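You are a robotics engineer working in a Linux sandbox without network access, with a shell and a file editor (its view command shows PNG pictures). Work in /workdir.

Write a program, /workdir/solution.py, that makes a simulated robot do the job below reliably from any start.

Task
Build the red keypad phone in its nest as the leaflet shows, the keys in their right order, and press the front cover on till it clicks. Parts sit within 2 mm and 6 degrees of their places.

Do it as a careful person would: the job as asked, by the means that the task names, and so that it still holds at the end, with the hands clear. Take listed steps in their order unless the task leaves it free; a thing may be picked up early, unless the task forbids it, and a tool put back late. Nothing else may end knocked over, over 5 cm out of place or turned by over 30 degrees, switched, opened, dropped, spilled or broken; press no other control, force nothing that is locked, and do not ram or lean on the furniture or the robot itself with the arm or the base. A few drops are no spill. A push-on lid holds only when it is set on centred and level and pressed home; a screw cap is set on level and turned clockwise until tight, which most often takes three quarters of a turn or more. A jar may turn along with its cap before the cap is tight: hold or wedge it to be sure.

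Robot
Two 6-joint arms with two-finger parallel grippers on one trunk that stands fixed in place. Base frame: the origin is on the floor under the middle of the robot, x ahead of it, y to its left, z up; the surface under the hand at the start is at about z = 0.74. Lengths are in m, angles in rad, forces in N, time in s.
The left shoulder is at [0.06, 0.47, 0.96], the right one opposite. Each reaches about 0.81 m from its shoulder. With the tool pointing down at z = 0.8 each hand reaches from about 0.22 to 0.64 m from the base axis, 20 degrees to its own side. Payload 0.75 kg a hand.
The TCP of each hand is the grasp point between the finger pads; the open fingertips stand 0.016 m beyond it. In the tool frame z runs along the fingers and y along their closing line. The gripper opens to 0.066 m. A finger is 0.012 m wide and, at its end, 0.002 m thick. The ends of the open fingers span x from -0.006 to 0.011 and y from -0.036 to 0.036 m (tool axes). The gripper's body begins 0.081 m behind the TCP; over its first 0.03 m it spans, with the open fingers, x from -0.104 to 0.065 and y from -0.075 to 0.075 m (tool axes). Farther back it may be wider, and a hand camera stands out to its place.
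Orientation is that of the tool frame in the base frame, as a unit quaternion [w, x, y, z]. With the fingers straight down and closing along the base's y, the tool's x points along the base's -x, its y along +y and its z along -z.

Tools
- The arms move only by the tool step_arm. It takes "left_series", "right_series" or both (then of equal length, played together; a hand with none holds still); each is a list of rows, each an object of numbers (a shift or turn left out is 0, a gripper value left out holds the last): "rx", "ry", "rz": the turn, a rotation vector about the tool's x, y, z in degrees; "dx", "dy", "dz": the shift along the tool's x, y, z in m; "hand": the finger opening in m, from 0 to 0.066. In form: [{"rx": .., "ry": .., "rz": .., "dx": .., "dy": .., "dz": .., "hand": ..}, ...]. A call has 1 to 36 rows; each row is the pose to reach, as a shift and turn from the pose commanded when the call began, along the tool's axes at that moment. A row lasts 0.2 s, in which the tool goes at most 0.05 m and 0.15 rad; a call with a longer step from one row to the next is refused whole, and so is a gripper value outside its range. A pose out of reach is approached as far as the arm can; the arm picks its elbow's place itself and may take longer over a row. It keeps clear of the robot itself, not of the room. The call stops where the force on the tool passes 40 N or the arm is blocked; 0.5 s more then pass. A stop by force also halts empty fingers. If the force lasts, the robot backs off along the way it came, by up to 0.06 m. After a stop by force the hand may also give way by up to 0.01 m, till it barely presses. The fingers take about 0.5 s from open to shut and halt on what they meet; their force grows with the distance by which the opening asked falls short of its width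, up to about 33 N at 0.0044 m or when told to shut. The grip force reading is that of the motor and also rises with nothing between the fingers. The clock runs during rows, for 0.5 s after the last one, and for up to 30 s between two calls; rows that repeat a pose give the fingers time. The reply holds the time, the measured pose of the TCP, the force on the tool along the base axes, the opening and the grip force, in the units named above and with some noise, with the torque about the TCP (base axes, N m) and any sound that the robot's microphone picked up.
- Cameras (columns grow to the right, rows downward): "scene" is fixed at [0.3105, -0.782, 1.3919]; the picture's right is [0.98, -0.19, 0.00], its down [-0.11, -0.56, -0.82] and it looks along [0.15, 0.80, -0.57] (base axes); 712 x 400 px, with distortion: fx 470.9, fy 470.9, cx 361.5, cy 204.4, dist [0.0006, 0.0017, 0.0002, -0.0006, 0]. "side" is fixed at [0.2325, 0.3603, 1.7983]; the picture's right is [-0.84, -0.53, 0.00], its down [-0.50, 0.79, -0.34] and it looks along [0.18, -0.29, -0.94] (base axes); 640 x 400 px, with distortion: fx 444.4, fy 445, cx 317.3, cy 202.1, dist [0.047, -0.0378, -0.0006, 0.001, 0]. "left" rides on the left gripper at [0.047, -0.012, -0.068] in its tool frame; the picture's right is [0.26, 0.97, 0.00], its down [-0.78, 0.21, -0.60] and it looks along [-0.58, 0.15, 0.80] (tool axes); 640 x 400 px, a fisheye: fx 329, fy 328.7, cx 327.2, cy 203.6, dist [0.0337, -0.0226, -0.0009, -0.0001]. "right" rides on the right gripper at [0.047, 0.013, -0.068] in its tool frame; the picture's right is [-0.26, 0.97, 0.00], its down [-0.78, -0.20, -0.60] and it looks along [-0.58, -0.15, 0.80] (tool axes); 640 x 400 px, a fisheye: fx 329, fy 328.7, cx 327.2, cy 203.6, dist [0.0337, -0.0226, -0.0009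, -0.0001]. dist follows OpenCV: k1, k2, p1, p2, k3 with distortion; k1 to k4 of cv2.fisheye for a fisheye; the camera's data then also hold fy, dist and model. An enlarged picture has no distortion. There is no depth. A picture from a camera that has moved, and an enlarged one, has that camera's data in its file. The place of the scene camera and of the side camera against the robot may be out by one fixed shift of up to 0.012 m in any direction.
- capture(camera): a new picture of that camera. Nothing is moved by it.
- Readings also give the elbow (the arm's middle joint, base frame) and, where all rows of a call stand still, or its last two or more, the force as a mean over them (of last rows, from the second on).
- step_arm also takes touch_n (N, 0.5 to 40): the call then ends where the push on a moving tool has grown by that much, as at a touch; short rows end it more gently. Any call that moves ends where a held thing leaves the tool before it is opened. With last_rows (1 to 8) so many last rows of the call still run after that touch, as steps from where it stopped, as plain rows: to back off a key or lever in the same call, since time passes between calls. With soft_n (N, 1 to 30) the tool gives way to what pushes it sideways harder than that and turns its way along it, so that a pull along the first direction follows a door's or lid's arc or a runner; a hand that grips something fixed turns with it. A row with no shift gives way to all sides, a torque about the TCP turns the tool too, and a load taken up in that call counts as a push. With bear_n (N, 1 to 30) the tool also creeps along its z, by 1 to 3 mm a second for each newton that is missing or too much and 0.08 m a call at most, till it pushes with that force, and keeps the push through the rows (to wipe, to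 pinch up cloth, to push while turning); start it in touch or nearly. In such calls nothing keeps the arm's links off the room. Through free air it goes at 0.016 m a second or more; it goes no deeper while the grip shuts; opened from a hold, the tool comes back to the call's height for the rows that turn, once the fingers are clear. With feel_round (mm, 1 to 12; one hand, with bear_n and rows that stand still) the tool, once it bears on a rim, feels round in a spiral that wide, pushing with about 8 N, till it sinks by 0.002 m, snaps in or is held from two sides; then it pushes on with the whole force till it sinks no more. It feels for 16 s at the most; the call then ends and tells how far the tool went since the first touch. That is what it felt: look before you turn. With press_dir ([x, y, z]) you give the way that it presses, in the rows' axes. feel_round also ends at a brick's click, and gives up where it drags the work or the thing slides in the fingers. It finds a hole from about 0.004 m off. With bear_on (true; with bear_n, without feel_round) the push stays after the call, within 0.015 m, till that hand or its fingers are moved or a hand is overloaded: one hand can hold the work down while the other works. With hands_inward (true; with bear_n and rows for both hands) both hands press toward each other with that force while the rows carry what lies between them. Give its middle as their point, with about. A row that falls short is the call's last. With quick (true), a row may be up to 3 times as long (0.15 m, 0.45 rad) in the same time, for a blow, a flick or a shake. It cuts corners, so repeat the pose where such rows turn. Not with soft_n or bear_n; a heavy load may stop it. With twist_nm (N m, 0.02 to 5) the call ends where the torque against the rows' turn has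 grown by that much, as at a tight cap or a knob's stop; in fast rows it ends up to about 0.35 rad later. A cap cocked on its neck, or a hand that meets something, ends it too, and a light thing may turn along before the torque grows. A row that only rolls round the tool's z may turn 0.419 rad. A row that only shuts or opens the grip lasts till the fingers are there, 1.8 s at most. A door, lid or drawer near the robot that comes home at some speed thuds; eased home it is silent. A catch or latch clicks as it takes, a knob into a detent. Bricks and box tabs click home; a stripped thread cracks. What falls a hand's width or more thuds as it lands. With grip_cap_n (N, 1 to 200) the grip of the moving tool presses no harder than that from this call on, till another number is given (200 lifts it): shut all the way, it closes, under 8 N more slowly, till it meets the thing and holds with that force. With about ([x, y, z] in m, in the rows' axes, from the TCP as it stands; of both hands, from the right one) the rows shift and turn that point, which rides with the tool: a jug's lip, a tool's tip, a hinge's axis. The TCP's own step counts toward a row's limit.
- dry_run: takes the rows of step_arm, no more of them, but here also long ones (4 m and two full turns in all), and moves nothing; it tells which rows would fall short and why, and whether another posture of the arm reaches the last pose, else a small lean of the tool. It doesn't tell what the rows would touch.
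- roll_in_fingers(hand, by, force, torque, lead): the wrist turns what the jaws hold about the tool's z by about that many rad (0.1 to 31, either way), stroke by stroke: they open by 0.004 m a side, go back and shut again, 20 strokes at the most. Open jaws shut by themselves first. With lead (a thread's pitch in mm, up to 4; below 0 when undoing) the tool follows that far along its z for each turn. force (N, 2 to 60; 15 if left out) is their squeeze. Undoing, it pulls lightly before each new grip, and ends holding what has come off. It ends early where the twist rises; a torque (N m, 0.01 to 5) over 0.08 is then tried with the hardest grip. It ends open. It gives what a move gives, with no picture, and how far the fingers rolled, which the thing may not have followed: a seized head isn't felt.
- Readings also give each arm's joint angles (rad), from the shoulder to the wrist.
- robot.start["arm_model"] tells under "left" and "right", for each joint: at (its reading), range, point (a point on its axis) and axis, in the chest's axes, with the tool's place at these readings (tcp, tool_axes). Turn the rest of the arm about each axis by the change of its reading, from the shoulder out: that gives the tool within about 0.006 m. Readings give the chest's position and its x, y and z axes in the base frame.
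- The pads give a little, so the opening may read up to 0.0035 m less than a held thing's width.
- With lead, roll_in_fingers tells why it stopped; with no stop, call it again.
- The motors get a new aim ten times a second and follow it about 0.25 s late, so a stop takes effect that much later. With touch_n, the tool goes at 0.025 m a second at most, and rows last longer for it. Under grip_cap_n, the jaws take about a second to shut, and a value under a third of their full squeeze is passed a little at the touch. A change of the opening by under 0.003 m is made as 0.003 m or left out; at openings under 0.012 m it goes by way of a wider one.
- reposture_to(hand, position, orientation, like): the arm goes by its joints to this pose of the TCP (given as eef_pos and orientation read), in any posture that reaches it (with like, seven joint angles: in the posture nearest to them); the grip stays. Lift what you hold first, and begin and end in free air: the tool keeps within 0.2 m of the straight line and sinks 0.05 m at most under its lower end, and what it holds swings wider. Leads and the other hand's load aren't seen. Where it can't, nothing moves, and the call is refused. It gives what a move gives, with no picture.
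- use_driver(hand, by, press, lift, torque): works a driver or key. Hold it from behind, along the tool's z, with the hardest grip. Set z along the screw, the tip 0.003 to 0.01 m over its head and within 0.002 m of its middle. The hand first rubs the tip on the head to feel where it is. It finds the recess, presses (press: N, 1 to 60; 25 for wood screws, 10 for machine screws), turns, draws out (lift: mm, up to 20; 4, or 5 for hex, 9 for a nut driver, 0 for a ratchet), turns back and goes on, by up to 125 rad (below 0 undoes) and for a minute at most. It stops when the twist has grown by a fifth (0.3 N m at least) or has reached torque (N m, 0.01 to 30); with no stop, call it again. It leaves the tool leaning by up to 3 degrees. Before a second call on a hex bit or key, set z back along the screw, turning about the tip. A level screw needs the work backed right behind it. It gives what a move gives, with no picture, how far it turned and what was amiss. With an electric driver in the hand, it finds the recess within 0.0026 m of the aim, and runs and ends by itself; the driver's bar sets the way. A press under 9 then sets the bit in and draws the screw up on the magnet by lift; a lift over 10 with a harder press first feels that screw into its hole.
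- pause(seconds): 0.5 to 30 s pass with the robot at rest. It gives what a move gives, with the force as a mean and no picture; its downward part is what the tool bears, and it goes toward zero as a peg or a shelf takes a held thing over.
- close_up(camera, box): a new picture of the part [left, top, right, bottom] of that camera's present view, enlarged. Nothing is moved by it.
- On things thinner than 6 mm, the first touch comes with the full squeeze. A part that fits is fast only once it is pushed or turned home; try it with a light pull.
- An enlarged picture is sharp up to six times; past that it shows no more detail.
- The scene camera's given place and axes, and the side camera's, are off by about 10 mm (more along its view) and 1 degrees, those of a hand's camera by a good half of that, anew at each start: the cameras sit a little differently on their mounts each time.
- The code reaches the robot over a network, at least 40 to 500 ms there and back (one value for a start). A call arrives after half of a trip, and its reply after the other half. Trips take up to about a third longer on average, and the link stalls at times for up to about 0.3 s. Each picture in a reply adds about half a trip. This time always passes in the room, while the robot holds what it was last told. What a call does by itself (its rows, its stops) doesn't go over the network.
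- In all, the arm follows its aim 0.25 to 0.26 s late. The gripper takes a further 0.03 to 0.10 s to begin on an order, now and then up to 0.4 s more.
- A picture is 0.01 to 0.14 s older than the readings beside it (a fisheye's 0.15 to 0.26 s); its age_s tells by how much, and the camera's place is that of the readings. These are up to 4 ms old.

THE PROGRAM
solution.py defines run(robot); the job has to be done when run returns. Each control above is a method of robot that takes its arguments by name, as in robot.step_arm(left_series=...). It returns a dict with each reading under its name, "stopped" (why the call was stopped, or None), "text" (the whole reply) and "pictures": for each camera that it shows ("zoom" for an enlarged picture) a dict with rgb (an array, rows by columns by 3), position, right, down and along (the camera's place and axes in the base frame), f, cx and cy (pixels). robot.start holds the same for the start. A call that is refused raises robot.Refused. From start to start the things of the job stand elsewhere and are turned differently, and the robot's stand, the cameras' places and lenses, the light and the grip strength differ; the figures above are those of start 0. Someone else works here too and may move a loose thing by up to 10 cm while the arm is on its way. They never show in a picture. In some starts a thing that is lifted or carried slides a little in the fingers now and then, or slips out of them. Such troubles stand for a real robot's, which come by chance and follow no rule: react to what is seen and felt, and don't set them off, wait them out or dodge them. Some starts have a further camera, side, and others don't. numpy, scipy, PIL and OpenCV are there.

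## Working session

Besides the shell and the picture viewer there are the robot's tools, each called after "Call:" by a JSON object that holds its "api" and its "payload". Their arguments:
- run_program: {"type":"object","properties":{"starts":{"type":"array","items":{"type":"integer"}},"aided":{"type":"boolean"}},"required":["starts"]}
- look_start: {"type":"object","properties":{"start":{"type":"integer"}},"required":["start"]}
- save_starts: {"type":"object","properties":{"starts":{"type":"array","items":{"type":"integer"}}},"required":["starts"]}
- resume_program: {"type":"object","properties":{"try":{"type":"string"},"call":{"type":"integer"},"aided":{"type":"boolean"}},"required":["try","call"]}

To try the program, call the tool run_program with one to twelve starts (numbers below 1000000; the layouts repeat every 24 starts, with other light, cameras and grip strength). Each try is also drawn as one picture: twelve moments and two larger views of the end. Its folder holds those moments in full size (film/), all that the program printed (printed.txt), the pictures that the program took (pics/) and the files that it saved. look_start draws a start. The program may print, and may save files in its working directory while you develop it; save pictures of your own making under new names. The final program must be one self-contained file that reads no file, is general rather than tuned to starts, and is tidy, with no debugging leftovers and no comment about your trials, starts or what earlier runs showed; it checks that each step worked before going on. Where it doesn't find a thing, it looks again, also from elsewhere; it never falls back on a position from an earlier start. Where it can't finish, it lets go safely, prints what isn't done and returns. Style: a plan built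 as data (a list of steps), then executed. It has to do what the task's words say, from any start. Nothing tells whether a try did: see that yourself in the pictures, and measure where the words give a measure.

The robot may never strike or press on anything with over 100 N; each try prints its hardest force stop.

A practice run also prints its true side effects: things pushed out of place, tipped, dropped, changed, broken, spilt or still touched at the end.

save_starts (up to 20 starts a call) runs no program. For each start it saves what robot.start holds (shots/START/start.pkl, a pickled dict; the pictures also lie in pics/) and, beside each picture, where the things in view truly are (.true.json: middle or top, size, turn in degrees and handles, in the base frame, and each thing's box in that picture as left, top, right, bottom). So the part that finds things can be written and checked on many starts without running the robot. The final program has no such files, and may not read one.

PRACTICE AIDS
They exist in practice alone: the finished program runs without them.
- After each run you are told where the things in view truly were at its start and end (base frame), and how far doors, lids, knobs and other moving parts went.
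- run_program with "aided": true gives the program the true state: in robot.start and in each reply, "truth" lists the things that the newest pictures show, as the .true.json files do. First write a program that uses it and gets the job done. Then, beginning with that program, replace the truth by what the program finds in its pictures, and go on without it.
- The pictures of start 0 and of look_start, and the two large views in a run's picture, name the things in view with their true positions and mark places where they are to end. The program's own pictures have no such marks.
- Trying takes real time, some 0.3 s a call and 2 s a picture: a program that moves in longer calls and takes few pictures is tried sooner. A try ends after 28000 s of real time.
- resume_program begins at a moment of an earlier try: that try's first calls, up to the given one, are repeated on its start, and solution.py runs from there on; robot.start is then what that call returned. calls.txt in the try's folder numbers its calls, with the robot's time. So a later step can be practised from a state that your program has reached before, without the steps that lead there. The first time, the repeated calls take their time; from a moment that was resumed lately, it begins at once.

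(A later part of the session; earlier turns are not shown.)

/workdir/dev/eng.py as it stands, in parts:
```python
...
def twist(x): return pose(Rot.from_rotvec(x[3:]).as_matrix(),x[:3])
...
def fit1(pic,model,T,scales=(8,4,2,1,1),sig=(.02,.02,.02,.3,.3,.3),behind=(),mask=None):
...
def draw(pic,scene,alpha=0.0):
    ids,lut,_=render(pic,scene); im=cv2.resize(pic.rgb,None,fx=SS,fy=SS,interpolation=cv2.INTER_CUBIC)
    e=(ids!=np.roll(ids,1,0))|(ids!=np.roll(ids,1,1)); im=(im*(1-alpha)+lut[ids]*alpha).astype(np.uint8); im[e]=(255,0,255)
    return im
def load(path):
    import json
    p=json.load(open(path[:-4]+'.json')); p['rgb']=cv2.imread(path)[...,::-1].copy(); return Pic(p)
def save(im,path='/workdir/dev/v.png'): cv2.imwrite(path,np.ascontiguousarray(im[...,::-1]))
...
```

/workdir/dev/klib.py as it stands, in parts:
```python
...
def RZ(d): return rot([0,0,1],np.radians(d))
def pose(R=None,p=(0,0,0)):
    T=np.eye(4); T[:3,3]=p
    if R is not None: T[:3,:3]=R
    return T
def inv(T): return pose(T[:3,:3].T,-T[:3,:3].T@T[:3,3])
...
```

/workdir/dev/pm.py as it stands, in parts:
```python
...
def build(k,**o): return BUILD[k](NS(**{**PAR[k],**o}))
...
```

```bash
cd /workdir; cat dev/eng.py; cat dev/pm.py; cat dev/par.json
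```

```text
import numpy as np, cv2
from klib import *
cv2.setNumThreads(1)
COLOURS=dict(teal=(62,150,155),white=(228,226,212),dark=(52,52,54),red=(185,48,52),green=(52,120,72),blue=(62,105,200),yellow=(232,180,60),grey=(170,170,165),navy=(35,48,66))
def rect(w,l,x=0,y=0,r=0,n=4):
    if not r: return np.array([(x+a*w/2,y+b*l/2) for a,b in((1,1),(-1,1),(-1,-1),(1,-1))],float)
    return np.array([(x+a*(w/2-r)+r*np.cos(t),y+b*(l/2-r)+r*np.sin(t)) for k,(a,b) in enumerate(((1,1),(-1,1),(-1,-1),(1,-1))) for t in (k+np.arange(n+1)/n)*np.pi/2])
def span(x0,x1,y0,y1): return rect(abs(x1-x0),abs(y1-y0),(x0+x1)/2,(y0+y1)/2)
def disc(d,x=0,y=0,n=16):
    t=np.arange(n)*2*np.pi/n
    return np.c_[x+d/2*np.cos(t),y+d/2*np.sin(t)]
class Slab:
    def __init__(s,colour,z0,z1,outline,holes=(),top=None,shade=1.0,weight=1.0):
        loops=[np.asarray(outline,float)]+[np.asarray(h,float)[::-1] for h in holes]
        tops=loops if top is None else [np.asarray(top,float)]
        s.colour=colour; s.rgb=np.array(COLOURS[colour],float)*shade; s.z0=z0/1e3; s.z1=z1/1e3; s.weight=weight
        s.lo=np.vstack([np.c_[l,np.full(len(l),z0)] for l in loops])/1e3
        s.hi=np.vstack([np.c_[l,np.full(len(l),z1)] for l in tops])/1e3
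        ends=np.cumsum([len(l) for l in loops]); s.cuts=ends[:-1]
        s.next=np.concatenate([np.roll(np.arange(e-len(l),e),-1) for e,l in zip(ends,loops)])
        n=np.cross(s.lo[s.next]-s.lo,s.hi-s.lo); s.normal=n/(np.linalg.norm(n,axis=1,keepdims=True)+1e-15)
class Pic:
    def __init__(s,p):
        s.rgb=np.asarray(p['rgb']); s.f=p['f']; s.c=np.array([p['cx'],p['cy']],float); s.h,s.w=s.rgb.shape[:2]
        s.read=pose(Rot.from_matrix(np.array([p['right'],p['down'],p['along']]).T).as_matrix(),p['position']); s.T=s.read.copy(); s.cache={}
    def uv(s,V): return V[...,:2]/np.maximum(V[...,2:],0.004)*s.f+s.c
    def level(s,k):
        if k not in s.cache: s.cache[k]=cv2.GaussianBlur(s.rgb.astype(np.float32),(0,0),0.6*k)
        return s.cache[k]
def xf(T,P): return P@T[:3,:3].T+T[:3,3]
SS=2
def render(pic,scene):
    "scene: [(model, T_cam_model)] far to near -> face ids, colours, first id of each model"
    ids=np.zeros((pic.h*SS,pic.w*SS),np.uint16); lut=[np.array(COLOURS['teal'],float)]; first=[]
    def px(V): return np.round(np.clip(((pic.uv(V)+0.5)*SS-0.5),-30000,30000)*16).astype(np.int32)
    for model,T in scene:
        base=len(lut); first.append(base); eye=inv(T)[:3,3]; jobs=[]
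        levels=sorted({z for b in model for z in(b.z0,b.z1)})
        for i,b in enumerate(model):
            lut+=[b.rgb,b.rgb*0.62]; lo,hi=xf(T,b.lo),xf(T,b.hi)
            if min(lo[:,2].min(),hi[:,2].min())<0.004: continue
            a,c=px(lo),px(hi); both=np.vstack([a,c])
            if (both.max(0)<0).any() or (both.min(0)>(pic.w*SS*16,pic.h*SS*16)).any(): continue
            if eye[2]>b.z1: jobs.append((-abs(eye[2]-b.z1),0,i,np.split(c,b.cuts),base+2*i))
            elif eye[2]<b.z0 and b.z1>b.z0: jobs.append((-abs(eye[2]-b.z0),0,-i,np.split(a,b.cuts),base+2*i))
            if b.z1>b.z0:
                k=np.flatnonzero(((eye-b.lo)*b.normal).sum(1)>0); far=-np.linalg.norm(eye[:2]-b.lo[:,:2],axis=1).min()
                zs=[z for z in levels if b.z0<=z<=b.z1]; rings=[px(lo+(hi-lo)*(z-b.z0)/(b.z1-b.z0)) for z in zs]
                for j in range(len(zs)-1 if len(k) else 0):
                    q=np.stack([rings[j][k],rings[j][b.next[k]],rings[j+1][b.next[k]],rings[j+1][k]],1)
                    jobs.append((-abs(eye[2]-(zs[j]+zs[j+1])/2),far,i,q,base+2*i+1))
        for *_,polys,face in sorted(jobs,key=lambda j:j[:3]):
            if face%2==1: cv2.fillPoly(ids,polys,int(face),cv2.LINE_8,4)
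            else:
                for q in polys: cv2.fillConvexPoly(ids,q,int(face),cv2.LINE_8,4)
    return ids,np.array(lut,np.float32),first
def id_at(ids,uv):
    j=np.round((uv+0.5)*SS-0.5).astype(int)
    return ids[np.clip(j[...,1],0,ids.shape[0]-1),np.clip(j[...,0],0,ids.shape[1]-1)]
def edge_samples(pic,model,T,ids,base,spacing):
    A=np.vstack([r for b in model for r in(b.hi,b.lo)]); B=np.vstack([r[b.next] for b in model for r in(b.hi,b.lo)])
    slab=np.concatenate([np.full(2*len(b.hi),i) for i,b in enumerate(model)])
    eye=inv(T)[:3,3]
    use=np.concatenate([u for b in model for u in(np.full(len(b.hi),b.weight)*((eye[2]>b.z1)|(((eye-b.lo)*b.normal).sum(1)>0)),b.weight*(b.z1>b.z0)*((eye[2]<b.z0)|(((eye-b.lo)*b.normal).sum(1)>0)))])
    VA,VB=xf(T,A),xf(T,B); d=pic.uv(VB)-pic.uv(VA); L=np.linalg.norm(d,axis=1)
    cum=np.cumsum(np.minimum(L,1500)*(use>0)*(np.minimum(VA[:,2],VB[:,2])>0.01))
    at=np.arange(spacing/2,cum[-1],spacing); e=np.searchsorted(cum,at); t=1-(cum[e]-at)/np.minimum(L[e],1500)
    P=A[e]+(B[e]-A[e])*t[:,None]; uv=pic.uv(xf(T,P)); n=np.c_[d[e,1],-d[e,0]]/L[e,None]
    a,b=id_at(ids,uv+n*1.0).astype(int),id_at(ids,uv-n*1.0).astype(int); own=base+2*slab[e]
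    ok=(a!=b)&(((a-own)//2==0)|((b-own)//2==0))&(uv>4).all(1)&(uv<(pic.w-5,pic.h-5)).all(1)
    return P[ok],uv[ok],n[ok],use[e][ok],e[ok]
def match(pic,model,T,view,base,scale,reach,mask=None,spacing=None):
    "1-D searches across the model's edges; scale: px per step; reach: steps"
    ids,lut=view
    P,uv,n,w,e=edge_samples(pic,model,T,ids,base,spacing or 4+2*scale)
    if mask is not None and len(P):
        ok=np.all([mask[tuple(np.clip(np.round(uv+n*k*scale).astype(int),0,(pic.w-1,pic.h-1)).T[::-1])]==0 for k in(-3,0,3)],0); P,uv,n,w,e=P[ok],uv[ok],n[ok],w[ok],e[ok]
    if len(P)<3: return dict(P=P[:0],n=n[:0],c=w[:0],w=w[:0],e=e[:0],q=w[:0],uv=uv[:0],all=0.0,d=w[:0])
    half=5; s=np.arange(-4*(half+3),4*(half+3)+1)/4*scale
    t=lut[id_at(ids,uv[:,None]+n[:,None]*s[None,:,None])]
    t=cv2.GaussianBlur(t,(0,1),sigmaX=4*np.hypot(0.6,0.8/scale),sigmaY=0.01)[:,::4]
    t=(t[:,2:]-t[:,:-2])[:,2:-2]; g=np.exp(-0.5*(np.arange(-half,half+1)/2.2)**2).astype(np.float32)
    s=np.arange(-half-reach-1,half+reach+2)*scale; tang=np.c_[-n[:,1],n[:,0]]
    I=0
    for k in(-1.3,0,1.3):
        m=(uv[:,None]+n[:,None]*s[None,:,None]+tang[:,None]*k*scale).astype(np.float32)
        I=I+cv2.remap(pic.level(scale),m[...,0],m[...,1],cv2.INTER_LINEAR,borderMode=cv2.BORDER_REPLICATE)/3
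    G=np.lib.stride_tricks.sliding_window_view(I[:,2:]-I[:,:-2],2*half+1,axis=1)
    tt=np.einsum('nkc,nkc,k->n',t,t,g); dot=np.einsum('ndck,nkc->nd',G,t*g[None,:,None]); gg=np.einsum('ndck,ndck,k->nd',G,G,g)
    ncc=dot/np.sqrt((tt[:,None]+1e-6)*(gg+60+0.02*tt[:,None]))
    off=np.arange(-reach,reach+1); k=np.argmax((ncc-0.12*(off/reach)**2)[:,1:-1],1)+1; r=np.arange(len(P))
    a,b,c=ncc[r,k-1],ncc[r,k],ncc[r,k+1]; den=a-2*b+c
    d=(off[k]+np.clip(0.5*(a-c)/np.minimum(den,-1e-6),-1,1))*scale
    w=w*np.clip(np.sqrt(tt)/60,0,1)
    good=np.clip((b-0.45)/0.35,0,1)*(b>=np.maximum(a,c)-0.03)
    return dict(P=P,n=n,c=(n*uv).sum(1)+d,w=w*good,e=e,q=b,uv=uv,all=w.sum(),d=d)
def rows(pic,m,T):
    "residuals (px) and their derivative by a twist of the model in its own frame"
    V=xf(T,m['P']); n=m['n']; r=(n*pic.uv(V)).sum(1)-m['c']
    g=np.c_[n,-(n*V[:,:2]).sum(1)/V[:,2]]*(pic.f/V[:,2:])@T[:3,:3]
    return r,np.c_[g,np.cross(m['P'],g)]
def twist(x): return pose(Rot.from_rotvec(x[3:]).as_matrix(),x[:3])
def untwist(T): return np.r_[T[:3,3],rv(T[:3,:3])]
def fit1(pic,model,T,scales=(8,4,2,1,1),sig=(.02,.02,.02,.3,.3,.3),behind=(),mask=None):
    T0=T.copy(); L=np.diag(1/np.array(sig)**2)
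    for sc in scales:
        ids,lut,first=render(pic,list(behind)+[(model,T)])
        m=match(pic,model,T,(ids,lut),first[-1],sc,4,mask)
        if len(m['P'])<6: return T,m,0
        for it in range(6):
            r,J=rows(pic,m,T); s=sc*(2.0 if it<2 else 1.0 if it<4 else 0.6); w=m['w']/(1+(r/s)**2)**2/sc**2
            H=J.T@(J*w[:,None])+L; T=T@twist(-np.linalg.solve(H,J.T@(w*r)+L@untwist(inv(T0)@T)))
    r,J=rows(pic,m,T); m['r']=r; m['H']=H
    return T,m,(m['w']*np.exp(-0.5*(r/(1.0*sc))**2)).sum()/m['all']
def draw(pic,scene,alpha=0.0):
    ids,lut,_=render(pic,scene); im=cv2.resize(pic.rgb,None,fx=SS,fy=SS,interpolation=cv2.INTER_CUBIC)
    e=(ids!=np.roll(ids,1,0))|(ids!=np.roll(ids,1,1)); im=(im*(1-alpha)+lut[ids]*alpha).astype(np.uint8); im[e]=(255,0,255)
    return im
def load(path):
    import json
    p=json.load(open(path[:-4]+'.json')); p['rgb']=cv2.imread(path)[...,::-1].copy(); return Pic(p)
def save(im,path='/workdir/dev/v.png'): cv2.imwrite(path,np.ascontiguousarray(im[...,::-1]))
def rectify(pic,T,x0,x1,y0,y1,z,k,grid=5):
    X,Y=np.meshgrid(np.arange(x0,x1,1/k),np.arange(y1,y0,-1/k)); m=pic.uv(xf(T,np.stack([X,Y,0*X+z],-1)/1e3)).astype(np.float32)
    im=cv2.remap(pic.rgb,m[...,0],m[...,1],cv2.INTER_CUBIC)
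    if grid:
        o=im.copy()
        for x in range(int(np.ceil(x0/grid))*grid,int(x1),grid):
            u=int(round((x-x0)*k)); o[:,u]=(255,255,0); cv2.putText(im,str(x),(u+1,10),0,0.35,(255,255,0)); cv2.putText(o,str(x),(u+1,10),0,0.35,(255,255,0))
        for y in range(int(np.floor(y1/grid))*grid,int(y0),-grid):
            v=int(round((y1-y)*k)); o[v]=(255,255,0); cv2.putText(im,str(y),(0,v-1),0,0.35,(255,255,0)); cv2.putText(o,str(y),(0,v-1),0,0.35,(255,255,0))
        im=cv2.addWeighted(im,0.7,o,0.3,0)
    return im
from eng import *
def box(c,z0,z1,x0,x1,y0,y1,**k): return Slab(c,z0,z1,span(x0,x1,y0,y1),**k)
def corners(c,z0,z1,x,y,w,l,ax,ay,t,ch,**k):
    out=[]
    for a in(1,-1):
        for b in(1,-1):
            out.append(Slab(c,z0,z1,span(x+a*w/2,x+a*(w/2+t),y+b*(l/2+t),y+b*(l/2-ay)),top=span(x+a*(w/2+ch),x+a*(w/2+t),y+b*(l/2+t),y+b*(l/2-ay)),**k))
            out.append(Slab(c,z0,z1,span(x+a*w/2,x+a*(w/2-ax),y+b*l/2,y+b*(l/2+t)),top=span(x+a*w/2,x+a*(w/2-ax),y+b*(l/2+ch),y+b*(l/2+t)),**k))
    return out
PAR={};BUILD={}
def model(**par):
    def deco(f): PAR[f.__name__]=par; BUILD[f.__name__]=f; return f
    return deco
@model(L=170,H=10,sx=42.5,sy=77,sd=8.2,hd=2.8,sz=0.5,ay0=70.5,ay1=83,aw=10,bh=5,bi=28.3,bo=34.3,bt=30.3,by=46,ci=62.3,co=68.3,ct=64.3,cx=12.3)
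def nest(p):
    H=p.H;m=[Slab('white',0,H,rect(100,p.L,r=1.5)),Slab('yellow',H,H,[(-p.aw,p.ay0),(p.aw,p.ay0),(0,p.ay1)])]
    for a in(1,-1):
        for b in(1,-1):
            m+=[Slab('grey',H,H+p.sz,disc(p.sd,a*p.sx,b*p.sy)),Slab('dark',H+p.sz,H+p.sz,disc(p.hd,a*p.sx,b*p.sy,12))]
            m+=[Slab('white',H,H+p.bh,span(a*p.bi,a*p.bo,b*p.by,b*p.co),top=span(a*p.bt,a*p.bo,b*p.by,b*p.co))]
        m+=[Slab('white',H,H+p.bh,span(a*p.cx,a*p.bi,p.ci,p.co),top=span(a*p.cx,a*p.bi,p.ct,p.co))]
    return m+[Slab('white',H,H+p.bh,span(-p.bi,p.bi,-p.ci,-p.co),top=span(-p.bi,p.bi,-p.ct,-p.co))]
@model(L=124,H=9,r=5.5,wall=1.6,fl=1.5,tw=7,ty=65.7,gx=6,gy=8.6,gs=2.2,gz=4.5,lx0=-18,lx1=-3,ly=34,lp=3.5,lw=0.9,px=18,py=54,qx=21.3,qy=-56,bd=5,bz=7.5,pd=2.4,pz=10,tip=12,
  by=-18,bw=34.6,bl=50.6,ba=6,sx=-10.5,sy=34,sw=20.6,sl=14.6,sa=4.2,mx=14.5,my=34,mw=10.6,ma=3.7,t=1.4,ch=0.7,gh=4)
def shell(p):
    m=[Slab('red',0,p.fl,rect(56-2*p.wall,p.L-2*p.wall,r=p.r-p.wall),shade=0.8,weight=0),Slab('red',0,p.H,rect(56,p.L,r=p.r),[rect(56-2*p.wall,p.L-2*p.wall,r=p.r-p.wall)]),box('red',2,p.H,-p.tw,p.tw,p.L/2,p.ty)]
    m+=[Slab('yellow',p.fl,p.gz,rect(p.gs,p.gs,a*p.gx,p.gy)) for a in(-1,0,1)]
    m+=[box('dark',p.fl,p.fl,p.lx0,p.lx1,p.ly+a*p.lp-p.lw/2,p.ly+a*p.lp+p.lw/2) for a in(-1,0,1)]
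    for x,y in((p.px,p.py),(-p.px,p.py),(p.qx,p.qy),(-p.qx,p.qy)):
        m+=[Slab('red',p.fl,p.bz,disc(p.bd,x,y),shade=0.9),Slab('red',p.bz,p.pz,disc(p.pd,x,y,10),weight=0.5),Slab('red',p.pz,p.tip,disc(p.pd,x,y,10),top=disc(0.6,x,y,10),weight=0)]
    for x,y,w,l,a in((0,p.by,p.bw,p.bl,p.ba),(p.sx,p.sy,p.sw,p.sl,p.sa),(p.mx,p.my,p.mw,p.mw,p.ma)): m+=corners('red',p.fl,p.gh,x,y,w,l,a,a,p.t,p.ch,shade=0.9)
    return m
@model(L=124,H=8,r=5.5,kx=21.5,k0=-53,k1=2,dx=24,d0=5,d1=45.5,wx=19,w0=14,w1=41,lx=5.8,ly=51.7,lp=1.8,lw=0.9,th=1.5)
def cover(p):
    key=span(-p.kx,p.kx,p.k0,p.k1); win=span(-p.wx,p.wx,p.w0,p.w1)
    return [Slab('red',0,p.H-p.th,rect(56,p.L,r=p.r),[rect(53,p.L-3,r=p.r-1.5)]),Slab('red',p.H-p.th,p.H,rect(56,p.L,r=p.r),[key,win]),Slab('dark',p.H,p.H,span(-p.dx,p.dx,p.d0,p.d1),[win])]+[box('dark',p.H,p.H,-p.lx,p.lx,p.ly+a*p.lp-p.lw/2,p.ly+a*p.lp+p.lw/2) for a in(-1,0,1)]
@model(L=50,H=5.5,r=1.5,wx=16.5,w0=-24.5,w1=18,b0=-10,b1=-2.6,gx=6.1,gw=4.2,g0=19.4,g1=24)
def battery(p):
    return [Slab('dark',0,p.H,rect(34,p.L,r=p.r)),box('white',p.H,p.H,-p.wx,p.wx,p.w0,p.w1),box('blue',p.H,p.H,-p.wx,p.wx,p.b0,p.b1),box('grey',p.H,p.H,-10.3,10.5,-20.5,-13.6,weight=0,shade=0.8)]+[box('yellow',p.H,p.H,a*p.gx-p.gw/2,a*p.gx+p.gw/2,p.g0,p.g1) for a in(-1,0,1)]
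@model(L=14,H=5,r=3,w=15,l=9,r2=3,dz=0)
def speaker(p): return [Slab('dark',0,p.H,rect(20,p.L,r=p.r)),Slab('white',p.H+p.dz,p.H+p.dz,rect(p.w,p.l,r=p.r2))]
@model(H=5,d=8)
def motor(p): return [Slab('grey',0,p.H,disc(10,n=24)),Slab('blue',p.H,p.H,disc(p.d,n=24))]
@model(L=6,H=4,r=1.3,w=13,l=5,r2=1)
def earpiece(p): return [Slab('dark',0,p.H,rect(14,p.L,r=p.r)),Slab('yellow',p.H,p.H,rect(p.w,p.l,r=p.r2))]
@model(L=118,H=1.2,r=4,wx=23.3,w0=-51.6,w1=4.6,dx=14,dy=-1.4,dp=11,dd=5.6,px=17.7,py=53.6,qx=21.2,qy=-55.6,hd=2.8,yx=8,y0=9.5,y1=13,gy=27.4,gw=42.6,gl=34.6,ga=6,ey=52.5,ew=14.6,el=6.6,eax=2.8,eay=2.5,t=1.5,ch=0.7,gh=3.2)
def board(p):
    H=p.H; m=[Slab('green',0,H,rect(50,p.L,r=p.r),[disc(p.hd,x,y,10) for x,y in((p.px,p.py),(-p.px,p.py),(p.qx,p.qy),(-p.qx,p.qy))]),box('white',H,H,-p.wx,p.wx,p.w0,p.w1),box('yellow',H,H,-p.yx,p.yx,p.y0,p.y1)]
    m+=[Slab('grey',H,H,disc(p.dd,a*p.dx,p.dy-b*p.dp)) for a in(-1,0,1) for b in range(5)]
    return m+corners('white',H,p.gh,0,p.gy,p.gw,p.gl,p.ga,p.ga,p.t,p.ch)+corners('white',H,p.gh,0,p.ey,p.ew,p.el,p.eax,p.eay,p.t,p.ch)
@model(L=34,H=4,sx=19.5,s0=-11,s1=15.5,yx=8,y0=-16.5,y1=-12.5)
def display(p): return [Slab('white',0,p.H,rect(42,p.L,r=0.6)),box('navy',p.H,p.H,-p.sx,p.sx,p.s0,p.s1),box('yellow',p.H,p.H,-p.yx,p.yx,p.y0,p.y1)]
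@model(L=64,H=3,b=-24,ix=21,it=22,y0=-13.2,dp=11,rw=1.2,top=30.5,hx=21.2,hy=-28.5,hd=2.9,Hb=3)
def frame(p):
    m=[Slab('dark',0,p.Hb,span(-24.5,24.5,-p.L/2,p.b),[disc(p.hd,a*p.hx,p.hy,12) for a in(1,-1)],shade=1.3)]
    m+=[Slab('dark',0,p.H,span(a*p.ix,a*24.5,p.b,p.L/2),top=span(a*p.it,a*24.5,p.b,p.L/2),shade=1.2) for a in(1,-1)]
    return m+[Slab('dark',0,p.H,rect(2*p.ix,p.rw,0,p.y0+i*p.dp)) for i in range(4)]+[box('dark',0,p.H,-p.ix,p.ix,p.top,p.L/2)]
@model(L=9,H=7,h=3.5,r=1.5,kw=13,kl=9,kr=1.5,bw=41)
def key(p): return [Slab('white',0,p.h,rect(p.bw,p.L,r=p.r))]+[Slab('white',p.h,p.H,rect(p.kw,p.kl,x,0,r=p.kr)) for x in(-14,0,14)]
from types import SimpleNamespace as NS
import os,json
if os.path.exists('/workdir/dev/par.json'):
    for k,v in json.load(open('/workdir/dev/par.json')).items(): PAR[k].update({a:b for a,b in v.items() if a in PAR[k]})
def build(k,**o): return BUILD[k](NS(**{**PAR[k],**o}))
def edges(m): return np.vstack([r for b in m for r in(b.hi,b.lo)]),np.vstack([r[b.next] for b in m for r in(b.hi,b.lo)])
def fitpar(k,views,scales=(3,2,1.5,1,1),fixed=(),prior=1.0,write=True,masks=None):
    "views: [pic,T]"
    names=[n for n in PAR[k] if n not in fixed]; x0=np.array([PAR[k][n] for n in names],float); x=x0.copy(); K=len(x)
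    for sc in scales:
        m0=build(k,**dict(zip(names,x))); A,B=edges(m0); D=[]
        for i in range(K):
            y=x.copy(); y[i]+=0.01; a,b=edges(build(k,**dict(zip(names,y)))); D.append(((a-A)/0.01,(b-B)/0.01))
        ms=[]
        for j,v in enumerate(views):
            ids,lut,first=render(v[0],[(m0,v[1])]); m=match(v[0],m0,v[1],(ids,lut),first[0],sc,4,None if masks is None else masks[j],spacing=4); e=m['e']
            t=(np.linalg.norm(m['P']-A[e],axis=1)/np.linalg.norm(B[e]-A[e],axis=1))[:,None]
            m['dP']=np.stack([a[e]*(1-t)+b[e]*t for a,b in D],-1); ms.append(m)
        for it in range(6):
            N=K+6*len(views); H=np.eye(N)*1e-3; g=np.zeros(N); H[:K,:K]=np.eye(K)/prior**2*10; g[:K]=(x-x0)/prior**2*10
            for j,(v,m) in enumerate(zip(views,ms)):
                r,J=rows(v[0],m,v[1]); w=m['w']/(1+(r/(sc*(1.5 if it<3 else 0.8)))**2)**2/sc**2; m['r']=r
                J=np.c_[np.einsum('nc,nck->nk',J[:,:3],m['dP']),J]; i=np.r_[:K,K+6*j:K+6*j+6]
                H[np.ix_(i,i)]+=J.T@(J*w[:,None]); g[i]+=J.T@(w*r)
            d=-np.linalg.solve(H,g); x+=d[:K]
            for j,(v,m) in enumerate(zip(views,ms)): v[1]=v[1]@twist(d[K+6*j:K+6*j+6]); m['P']=m['P']+m['dP']@d[:K]
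    sd=np.sqrt(np.diag(np.linalg.inv(H)))[:K]
    print(k,' '.join('%s=%.2f%s'%(n,v,'?' if s>0.15 else '') for n,v,s in zip(names,x,sd)),'| q',[round(float((m['w']*np.exp(-0.5*m['r']**2)).sum()/m['all']),2) for m in ms])
    PAR[k].update(zip(names,map(float,x)))
    if write: json.dump(PAR,open('/workdir/dev/par.json','w'))
{"nest": {"L": 170.18716031061314, "H": 8.324836779128239, "sx": 42.28179867929664, "sy": 76.37857448882043, "sd": 8.00971124628938, "hd": 2.6946391159156455, "sz": 2.210862156880522, "ay0": 70.46098274031749, "ay1": 83.14285033554872, "aw": 9.870236446963109, "bh": 5.105819237732783, "bi": 28.04771342899561, "bo": 34.312503909122064, "bt": 30.62037522078995, "by": 46.705369339836544, "ci": 62.499349238368204, "co": 68.41805205147462, "ct": 64.89540002970809, "cx": 12.244225202233832}, "shell": {"L": 124.17466462607706, "H": 5.619539926559737, "r": 6.014664852304094, "wall": 1.6566150821585381, "fl": 1.1755507612798801, "tw": 6.90171085840845, "ty": 65.40132714711976, "gx": 5.997184377689609, "gy": 8.77145605644609, "gs": 1.9189739317178636, "gz": 4.595279898794556, "lx0": -17.873297754213684, "lx1": -3.1038668596078085, "ly": 33.996015888021844, "lp": 3.510227941628121, "lw": 0.9673623945509394, "px": 17.988854128851685, "py": 53.97909284065787, "qx": 20.987973662932653, "qy": -56.10052913728629, "bd": 5.149659429281478, "bz": 7.051959779124656, "pd": 2.413029576651011, "pz": 9.88879786438851, "tip": 12.0, "by": -18.008715250516236, "bw": 34.64625840267867, "bl": 50.721687713572116, "ba": 5.898475188387307, "sx": -10.524885611471444, "sy": 33.935800453982374, "sw": 20.725887248965297, "sl": 14.684867540732371, "sa": 4.002363529522256, "mx": 14.445166316378925, "my": 33.91845236148195, "mw": 10.70846006422925, "ma": 3.9380344147015687, "t": 1.6068782221355096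, "ch": 0.9488441392303187, "gh": 3.9623132111667205}, "cover": {"L": 124.1692320226298, "H": 7.895456463175394, "r": 5.990608462790787, "kx": 21.829660983291802, "k0": -52.13373897367985, "k1": 3.771797060471353, "dx": 24.191927456935126, "d0": 6.636357214906946, "d1": 46.51956883288168, "wx": 20.19049414862034, "w0": 15.0863956537526, "w1": 42.97851476247097, "lx": 5.654937664120605, "ly": 52.30573330354764, "lp": 1.7824116572517583, "lw": 0.8766338064291069, "th": 2.465407432656024}, "battery": {"L": 50.004853883438216, "H": 5.4275159975691505, "r": 1.5853089495679658, "wx": 16.408406999546997, "w0": -24.45392454476633, "w1": 17.965946154308796, "b0": -10.072994694077087, "b1": -2.5862964371427433, "gx": 6.1156906834383316, "gw": 4.174510022099345, "g0": 19.508972993019032, "g1": 24.1113397613868}, "speaker": {"L": 13.916327784100549, "H": 4.685195773253789, "r": 2.916302060770802, "w": 15.11782608561527, "l": 9.02749352562013, "r2": 2.9668549122919274, "dz": 0.3522418856036345}, "motor": {"H": 4.998022924885776, "d": 8.062479252280399}, "earpiece": {"L": 5.876738960830397, "H": 3.508159265697941, "r": 0.9242681619226041, "w": 13.088241974313968, "l": 5.047497781892998, "r2": 0.5772121252117832}, "board": {"L": 117.07405684121028, "H": 1.2669856630886918, "r": 3.8076109358569665, "wx": 23.12894681735176, "w0": -51.281153775963475, "w1": 4.030577833673509, "dx": 13.777590503407271, "dy": -1.9111796148064066, "dp": 10.84921262449554, "dd": 5.475692480801488, "px": 17.741579166222827, "py": 53.258486972900386, "qx": 20.721134554378057, "qy": -55.157205147246174, "hd": 2.8170214147179555, "yx": 7.904552779613885, "y0": 8.90232204816427, "y1": 12.38815018459537, "gy": 26.662633464615325, "gw": 42.18577006373954, "gl": 34.29194587118288, "ga": 5.91307482708603, "ey": 51.82073748064051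, "ew": 14.612542336165149, "el": 6.631427911235652, "eax": 2.4811264271525983, "eay": 2.44181113129157, "t": 1.5157689836006296, "ch": 0.7004543357019788, "gh": 3.1528315667248545}, "display": {"L": 34.15476436275886, "H": 3.535359985488129, "sx": 19.448115503962228, "s0": -10.946097251729064, "s1": 15.575906542438956, "yx": 8.455071363063439, "y0": -16.609501327197748, "y1": -12.414596934357261}, "frame": {"L": 63.54423680253366, "H": 2.387224044415987, "b": -23.989123879836455, "ix": 20.85763597682286, "it": 21.9128301426726, "y0": -13.585191032594945, "dp": 10.97304885027438, "rw": 1.0489655374966815, "top": 29.76339979883051, "hx": 21.00140209368966, "hy": -28.92765340976827, "hd": 3.181439475059585, "Hb": 2.402850212090301}, "key": {"L": 8.991200111217143, "H": 6.203208056066143, "h": 3.0537507133776947, "r": 1.2380378219338246, "kw": 12.91779313449684, "kl": 8.98682476053834, "kr": 1.4720457515695624, "bw": 41.17716460538881}}
```

```bash
cd /workdir; cat dev/boot.py dev/mont.py dev/plot.py dev/mk.sh; ls runs/010_start12 runs/010_start12/pics | head -30; cat shots/0/pics/*scene.true.json | head -c 3000
```

```text
import sys,glob,json; sys.path.insert(0,'/workdir/dev')
from models import *
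NAME={'red back shell':'shell','nest':'nest','white battery':'battery','ringer speaker':'speaker','motor':'motor','earpiece':'earpiece','keypad board':'board','key frame':'frame','small display':'display','red front cover':'cover'}
def items():
    out=[]
    for run in ('009_start12','009_start1'):
        d='/workdir/runs/'+run; tr={t['name']:t for t in pickle.load(open(d+'/start.pkl','rb'))['truth']}
        tr['nest']=dict(centre=[0.54,0.012,0.745],yaw=-90,size=[0,0,0.01],tilt=0); tr['motor']=tr['vibration motor']
        names=[l.split(' ',1)[1].split(' (')[0] for l in open(d+'/names.txt') if not l.startswith('none')]
        for f,n in zip(sorted(glob.glob(d+'/pics/*_zoom.png')),names):
            t=tr[n]; out.append((f,n,NAME.get(n,'key'),pose(RZ(t['yaw']),np.array(t['centre'])-[0,0,t['size'][2]/2]),t['tilt']))
    return out
if __name__=='__main__':
    res={}; rng=np.random.default_rng(0)
    for f,n,k,W,tilt in items():
        if tilt: continue
        pic=load(f); best=[]
        for i in range(14):
            T=twist(np.r_[0,0,0,rng.normal(0,0.04,2),0])@inv(pic.T)@W
            T,m,q=fit1(pic,M[k],T,(16,10,6,3),(.02,.02,.01,.05,.05,.1)); best.append((q*min(1,m['all']/30),T))
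        T=max(best,key=lambda b:b[0])[1]; T,m,q=fit1(pic,M[k],T,(3,2,2,1),(.02,.02,.02,.1,.1,.1))
        res[f]=(k,n,T,q); D=untwist(inv(pic.T)@W@inv(T))
        print(f[-22:-9],k,'%.2f'%q,np.round(D[:3]*1e3),np.round(np.degrees(D[3:]),1))
    pickle.dump(res,open('/workdir/dev/boot.pkl','wb'))
import sys
from PIL import Image
# mont.py cols scale files...
c=int(sys.argv[1]); sc=float(sys.argv[2]); ims=[Image.open(f).convert('RGB') for f in sys.argv[3:]]
ims=[m.resize((int(m.width*sc),int(m.height*sc)),Image.LANCZOS) for m in ims]
w=max(m.width for m in ims); h=max(m.height for m in ims)
W=Image.new('RGB',(w*c,h*((len(ims)+c-1)//c)))
for i,m in enumerate(ims): W.paste(m,(w*(i%c),h*(i//c)))
W.save('/workdir/dev/v.png')
import numpy as np,cv2
COL=[(0,0,220),(0,150,0),(220,0,0),(0,160,220),(180,0,180),(120,120,0),(0,0,0)]
def plot(panels,path='/workdir/dev/v.png',W=1200,H=190):
    out=[]
    for title,series in panels:
        im=np.full((H,W,3),255,np.uint8)
        S=[(np.arange(len(s)),np.asarray(s,float)) if not isinstance(s,tuple) else (np.asarray(s[0],float),np.asarray(s[1],float)) for s in series]
        x0=min(s[0].min() for s in S);x1=max(s[0].max() for s in S);y0=min(np.nanmin(s[1]) for s in S);y1=max(np.nanmax(s[1]) for s in S)+1e-9
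        X=lambda x:(60+(x-x0)/(x1-x0+1e-9)*(W-70));Y=lambda y:(H-10-(y-y0)/(y1-y0)*(H-20))
        for y in np.linspace(y0,y1,5):
            cv2.line(im,(60,int(Y(y))),(W,int(Y(y))),(225,225,225)); cv2.putText(im,'%.2f'%y,(2,int(Y(y))+4),0,0.4,(0,0,0))
        if y0<0<y1: cv2.line(im,(60,int(Y(0))),(W,int(Y(0))),(150,150,150))
        for (x,y),c,s in zip(S,COL,series):
            p=np.c_[X(x),Y(y)].astype(np.int32)
            if not isinstance(s,tuple): cv2.polylines(im,[p],False,c,1,cv2.LINE_AA)
            for a in p: cv2.circle(im,tuple(map(int,a)),2,c,-1)
        cv2.putText(im,title+'  x %.2f..%.2f'%(x0,x1),(70,14),0,0.45,(0,0,0)); out.append(im)
    cv2.imwrite(path,np.vstack(out))
#!/bin/bash
# mk.sh exp.py : solution.py = klib + experiment
cat /workdir/dev/klib.py "$@" > /workdir/solution.py
runs/010_start12:
calls.txt
film
film.png
log.pkl
pics
printed.txt
solution.py
start.pkl

runs/010_start12/pics:
000_left.json
000_left.png
000_right.json
000_right.png
000_scene.json
000_scene.png
000_side.json
000_side.png
005_zoom.json
005_zoom.png
007_zoom.json
007_zoom.png
010_zoom.json
010_zoom.png
012_zoom.json
012_zoom.png
015_zoom.json
015_zoom.png
018_zoom.json
{"time_s": 0.0, "things": [{"name": "red back shell", "centre": [0.371, 0.086, 0.746], "size": [0.056, 0.128, 0.012], "yaw": 10.0, "tilt": 0, "foot_top_z": [0.74, 0.752], "box": [295, 210, 334, 247]}, {"name": "white battery", "centre": [0.564, 0.243, 0.743], "size": [0.034, 0.05, 0.006], "yaw": -117.0, "tilt": 0, "foot_top_z": [0.74, 0.745], "box": [371, 178, 393, 189]}, {"name": "ringer speaker", "centre": [0.49, 0.282, 0.753], "size": [0.02, 0.014, 0.005], "yaw": -90.0, "tilt": 0, "foot_top_z": [0.751, 0.756], "box": [348, 172, 355, 178]}, {"name": "keypad board", "centre": [0.591, 0.426, 0.748], "size":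 [0.05, 0.118, 0.003], "yaw": -82.0, "tilt": 15, "foot_top_z": [0.74, 0.756], "box": [356, 144, 399, 154]}, {"name": "small display", "centre": [0.632, -0.037, 0.753], "size": [0.042, 0.034, 0.004], "yaw": -75.0, "tilt": 0, "foot_top_z": [0.751, 0.755], "box": [432, 236, 456, 252]}, {"name": "earpiece", "centre": [0.49, 0.382, 0.753], "size": [0.014, 0.006, 0.004], "yaw": -90.0, "tilt": 0, "foot_top_z": [0.751, 0.755]}, {"name": "key frame", "centre": [0.439, -0.035, 0.741], "size": [0.049, 0.064, 0.003], "yaw": -70.0, "tilt": 0, "foot_top_z": [0.74, 0.743], "box": [334, 247, 373, 271]}, {"name": "call key row", "centre": [0.611, -0.109, 0.752], "size": [0.041, 0.009, 0.007], "yaw": -104.0, "tilt": 24, "foot_top_z": [0.74, 0.763], "box": [443, 263, 449, 273]}, {"name": "key row one to three", "centre": [0.407, -0.105, 0.743], "size": [0.041, 0.009, 0.007], "yaw": -115.0, "tilt": 0, "foot_top_z": [0.74, 0.747], "box": [338, 275, 348, 292]}, {"name": "key row four to six", "centre": [0.652, -0.168, 0.743], "size": [0.041, 0.009, 0.007], "yaw": -87.0, "tilt": 0, "foot_top_z": [0.74, 0.747], "box": [470, 281, 483, 299]}, {"name": "key row seven to nine", "centre": [0.467, -0.126, 0.754], "size": [0.041, 0.009, 0.007], "yaw": -92.0, "tilt": 0, "foot_top_z": [0.751, 0.758], "box": [372, 274, 381, 292]}, {"name": "star key row", "centre": [0.493, -0.11, 0.752], "size": [0.041, 0.009, 0.007], "yaw": -86.0, "tilt": 25, "foot_top_z": [0.74, 0.764], "box": [382, 271, 393, 281]}, {"name": "red front cover", "centre": [0.631, -0.313, 0.744], "size": [0.056, 0.124, 0.008], "yaw": -146.0, "tilt": 0, "foot_top_z": [0.74, 0.748], "box": [458, 322, 541, 386]}]}
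```

View /workdir/start0/pics/000_side.png

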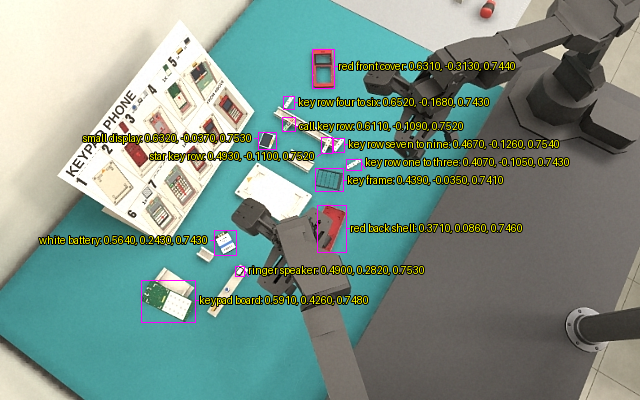

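```bash
cd /workdir; cat > dev/cal1.py <<'E'
import sys,glob,json,time; sys.path.insert(0,'/workdir/dev')
from pm import *
M=build('nest'); out={}
rng=np.random.default_rng(0)
for run in ('010_start12','010_start2','010_start7'):
    d='/workdir/runs/'+run; log=pickle.load(open(d+'/log.pkl','rb')); st=pickle.load(open(d+'/start.pkl','rb'))
    tr={t['name']:t for t in st['truth']}; oy=tr['ringer speaker']['centre'][1]-0.232
    W=pose(RZ(-90),[0.54,0.012+oy,0.74]); fs=sorted(glob.glob(d+'/pics/*_zoom.png')); k=0; res=[]; D={'left':np.eye(4),'right':np.eye(4)}
    prev=None
    for i,(name,kw,r,cmd) in enumerate(log):
        if name!='close_up': prev=last if 'last' in dir() else None; last=r; continue
        pic=load(fs[k]); k+=1; h=kw['camera']; best=[]
        for j in range(12):
            T=twist(np.r_[rng.normal(0,0.01,3),rng.normal(0,0.04,3)]*(j>0))@D[h]@inv(pic.read)@W
            T,m,q=fit1(pic,M,T,(20,12,8,4,2),(.03,.03,.03,.1,.1,.15)); best.append((q*min(1,m['all']/30),T))
            if q>0.7: break
        T=max(best,key=lambda b:b[0])[1]; T,m,q=fit1(pic,M,T,(2,1,1),(.02,.02,.02,.1,.1,.1))
        if q>0.5: D[h]=T@inv(W)@pic.read
        res.append(dict(h=h,T=T,q=q,H=m.get('H'),read=pic.read,r=last,cmd=cmd[h],f=fs[k-1],i=i))
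    out[run]=res; print(run,oy,np.round([x['q'] for x in res],2))
pickle.dump(out,open('/workdir/dev/cal1.pkl','wb'))
E
time python3 dev/cal1.py
```

```text
010_start12 0.0 [0.56 0.65 0.71 0.68 0.58 0.57 0.56 0.63 0.67 0.22 0.46 0.54 0.54 0.53
 0.55 0.55 0.49 0.34 0.73 0.73 0.74 0.64 0.51 0.67 0.53 0.15 0.16 0.16
 0.52 0.69 0.52 0.67 0.14 0.67 0.67 0.66 0.65 0.66 0.61 0.61 0.58 0.61
 0.61 0.42 0.45 0.74 0.43 0.63 0.65 0.64 0.49 0.56 0.61 0.64 0.7  0.7
 0.73 0.65 0.6  0.43 0.6  0.52 0.51 0.51 0.54 0.55 0.72 0.62 0.68 0.7
 0.69 0.65]
010_start2 0.0 [0.5  0.61 0.64 0.6  0.52 0.52 0.49 0.58 0.64 0.51 0.52 0.5  0.49 0.49
 0.56 0.54 0.51 0.32 0.68 0.68 0.66 0.55 0.23 0.66 0.46 0.68 0.68 0.67
 0.47 0.63 0.46 0.7  0.53 0.55 0.55 0.61 0.61 0.62 0.61 0.59 0.62 0.64
 0.64 0.49 0.39 0.67 0.42 0.63 0.63 0.65 0.41 0.54 0.57 0.6  0.69 0.74
 0.74 0.65 0.56 0.38 0.6  0.55 0.53 0.52 0.56 0.53 0.7  0.49 0.66 0.66
 0.67 0.65]
010_start7 -0.0040000000000000036 [0.55 0.63 0.7  0.63 0.58 0.58 0.55 0.62 0.69 0.51 0.5  0.53 0.53 0.51
 0.58 0.56 0.51 0.62 0.36 0.37 0.37 0.72 0.62 0.67 0.51 0.67 0.69 0.66
 0.5  0.66 0.67 0.5  0.72 0.72 0.71 0.56 0.65 0.67 0.64 0.61 0.64 0.68
 0.67 0.49 0.37 0.7  0.45 0.66 0.67 0.65 0.55 0.57 0.6  0.62 0.76 0.78
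 0.76 0.62 0.41 0.63 0.6  0.58 0.59 0.53 0.55 0.71 0.46 0.71 0.66 0.64
 0.67 0.61]
real	1m4.891s
user	1m3.496s
sys	0m0.843s
```

```bash
cd /workdir; cat > dev/t.py <<'E'
import sys; sys.path.insert(0,'/workdir/dev')
from pm import *
M=build('nest'); o=pickle.load(open('dev/cal1.pkl','rb'))['010_start12']
ims=[cv2.resize(draw(load(o[i]['f']),[(M,o[i]['T'])]),(640,640),interpolation=cv2.INTER_AREA) for i in (0,2,9,17,25,43)]
save(np.vstack([np.hstack(ims[:3]),np.hstack(ims[3:])]))
E
python3 dev/t.py
```

```text
(no output)
```

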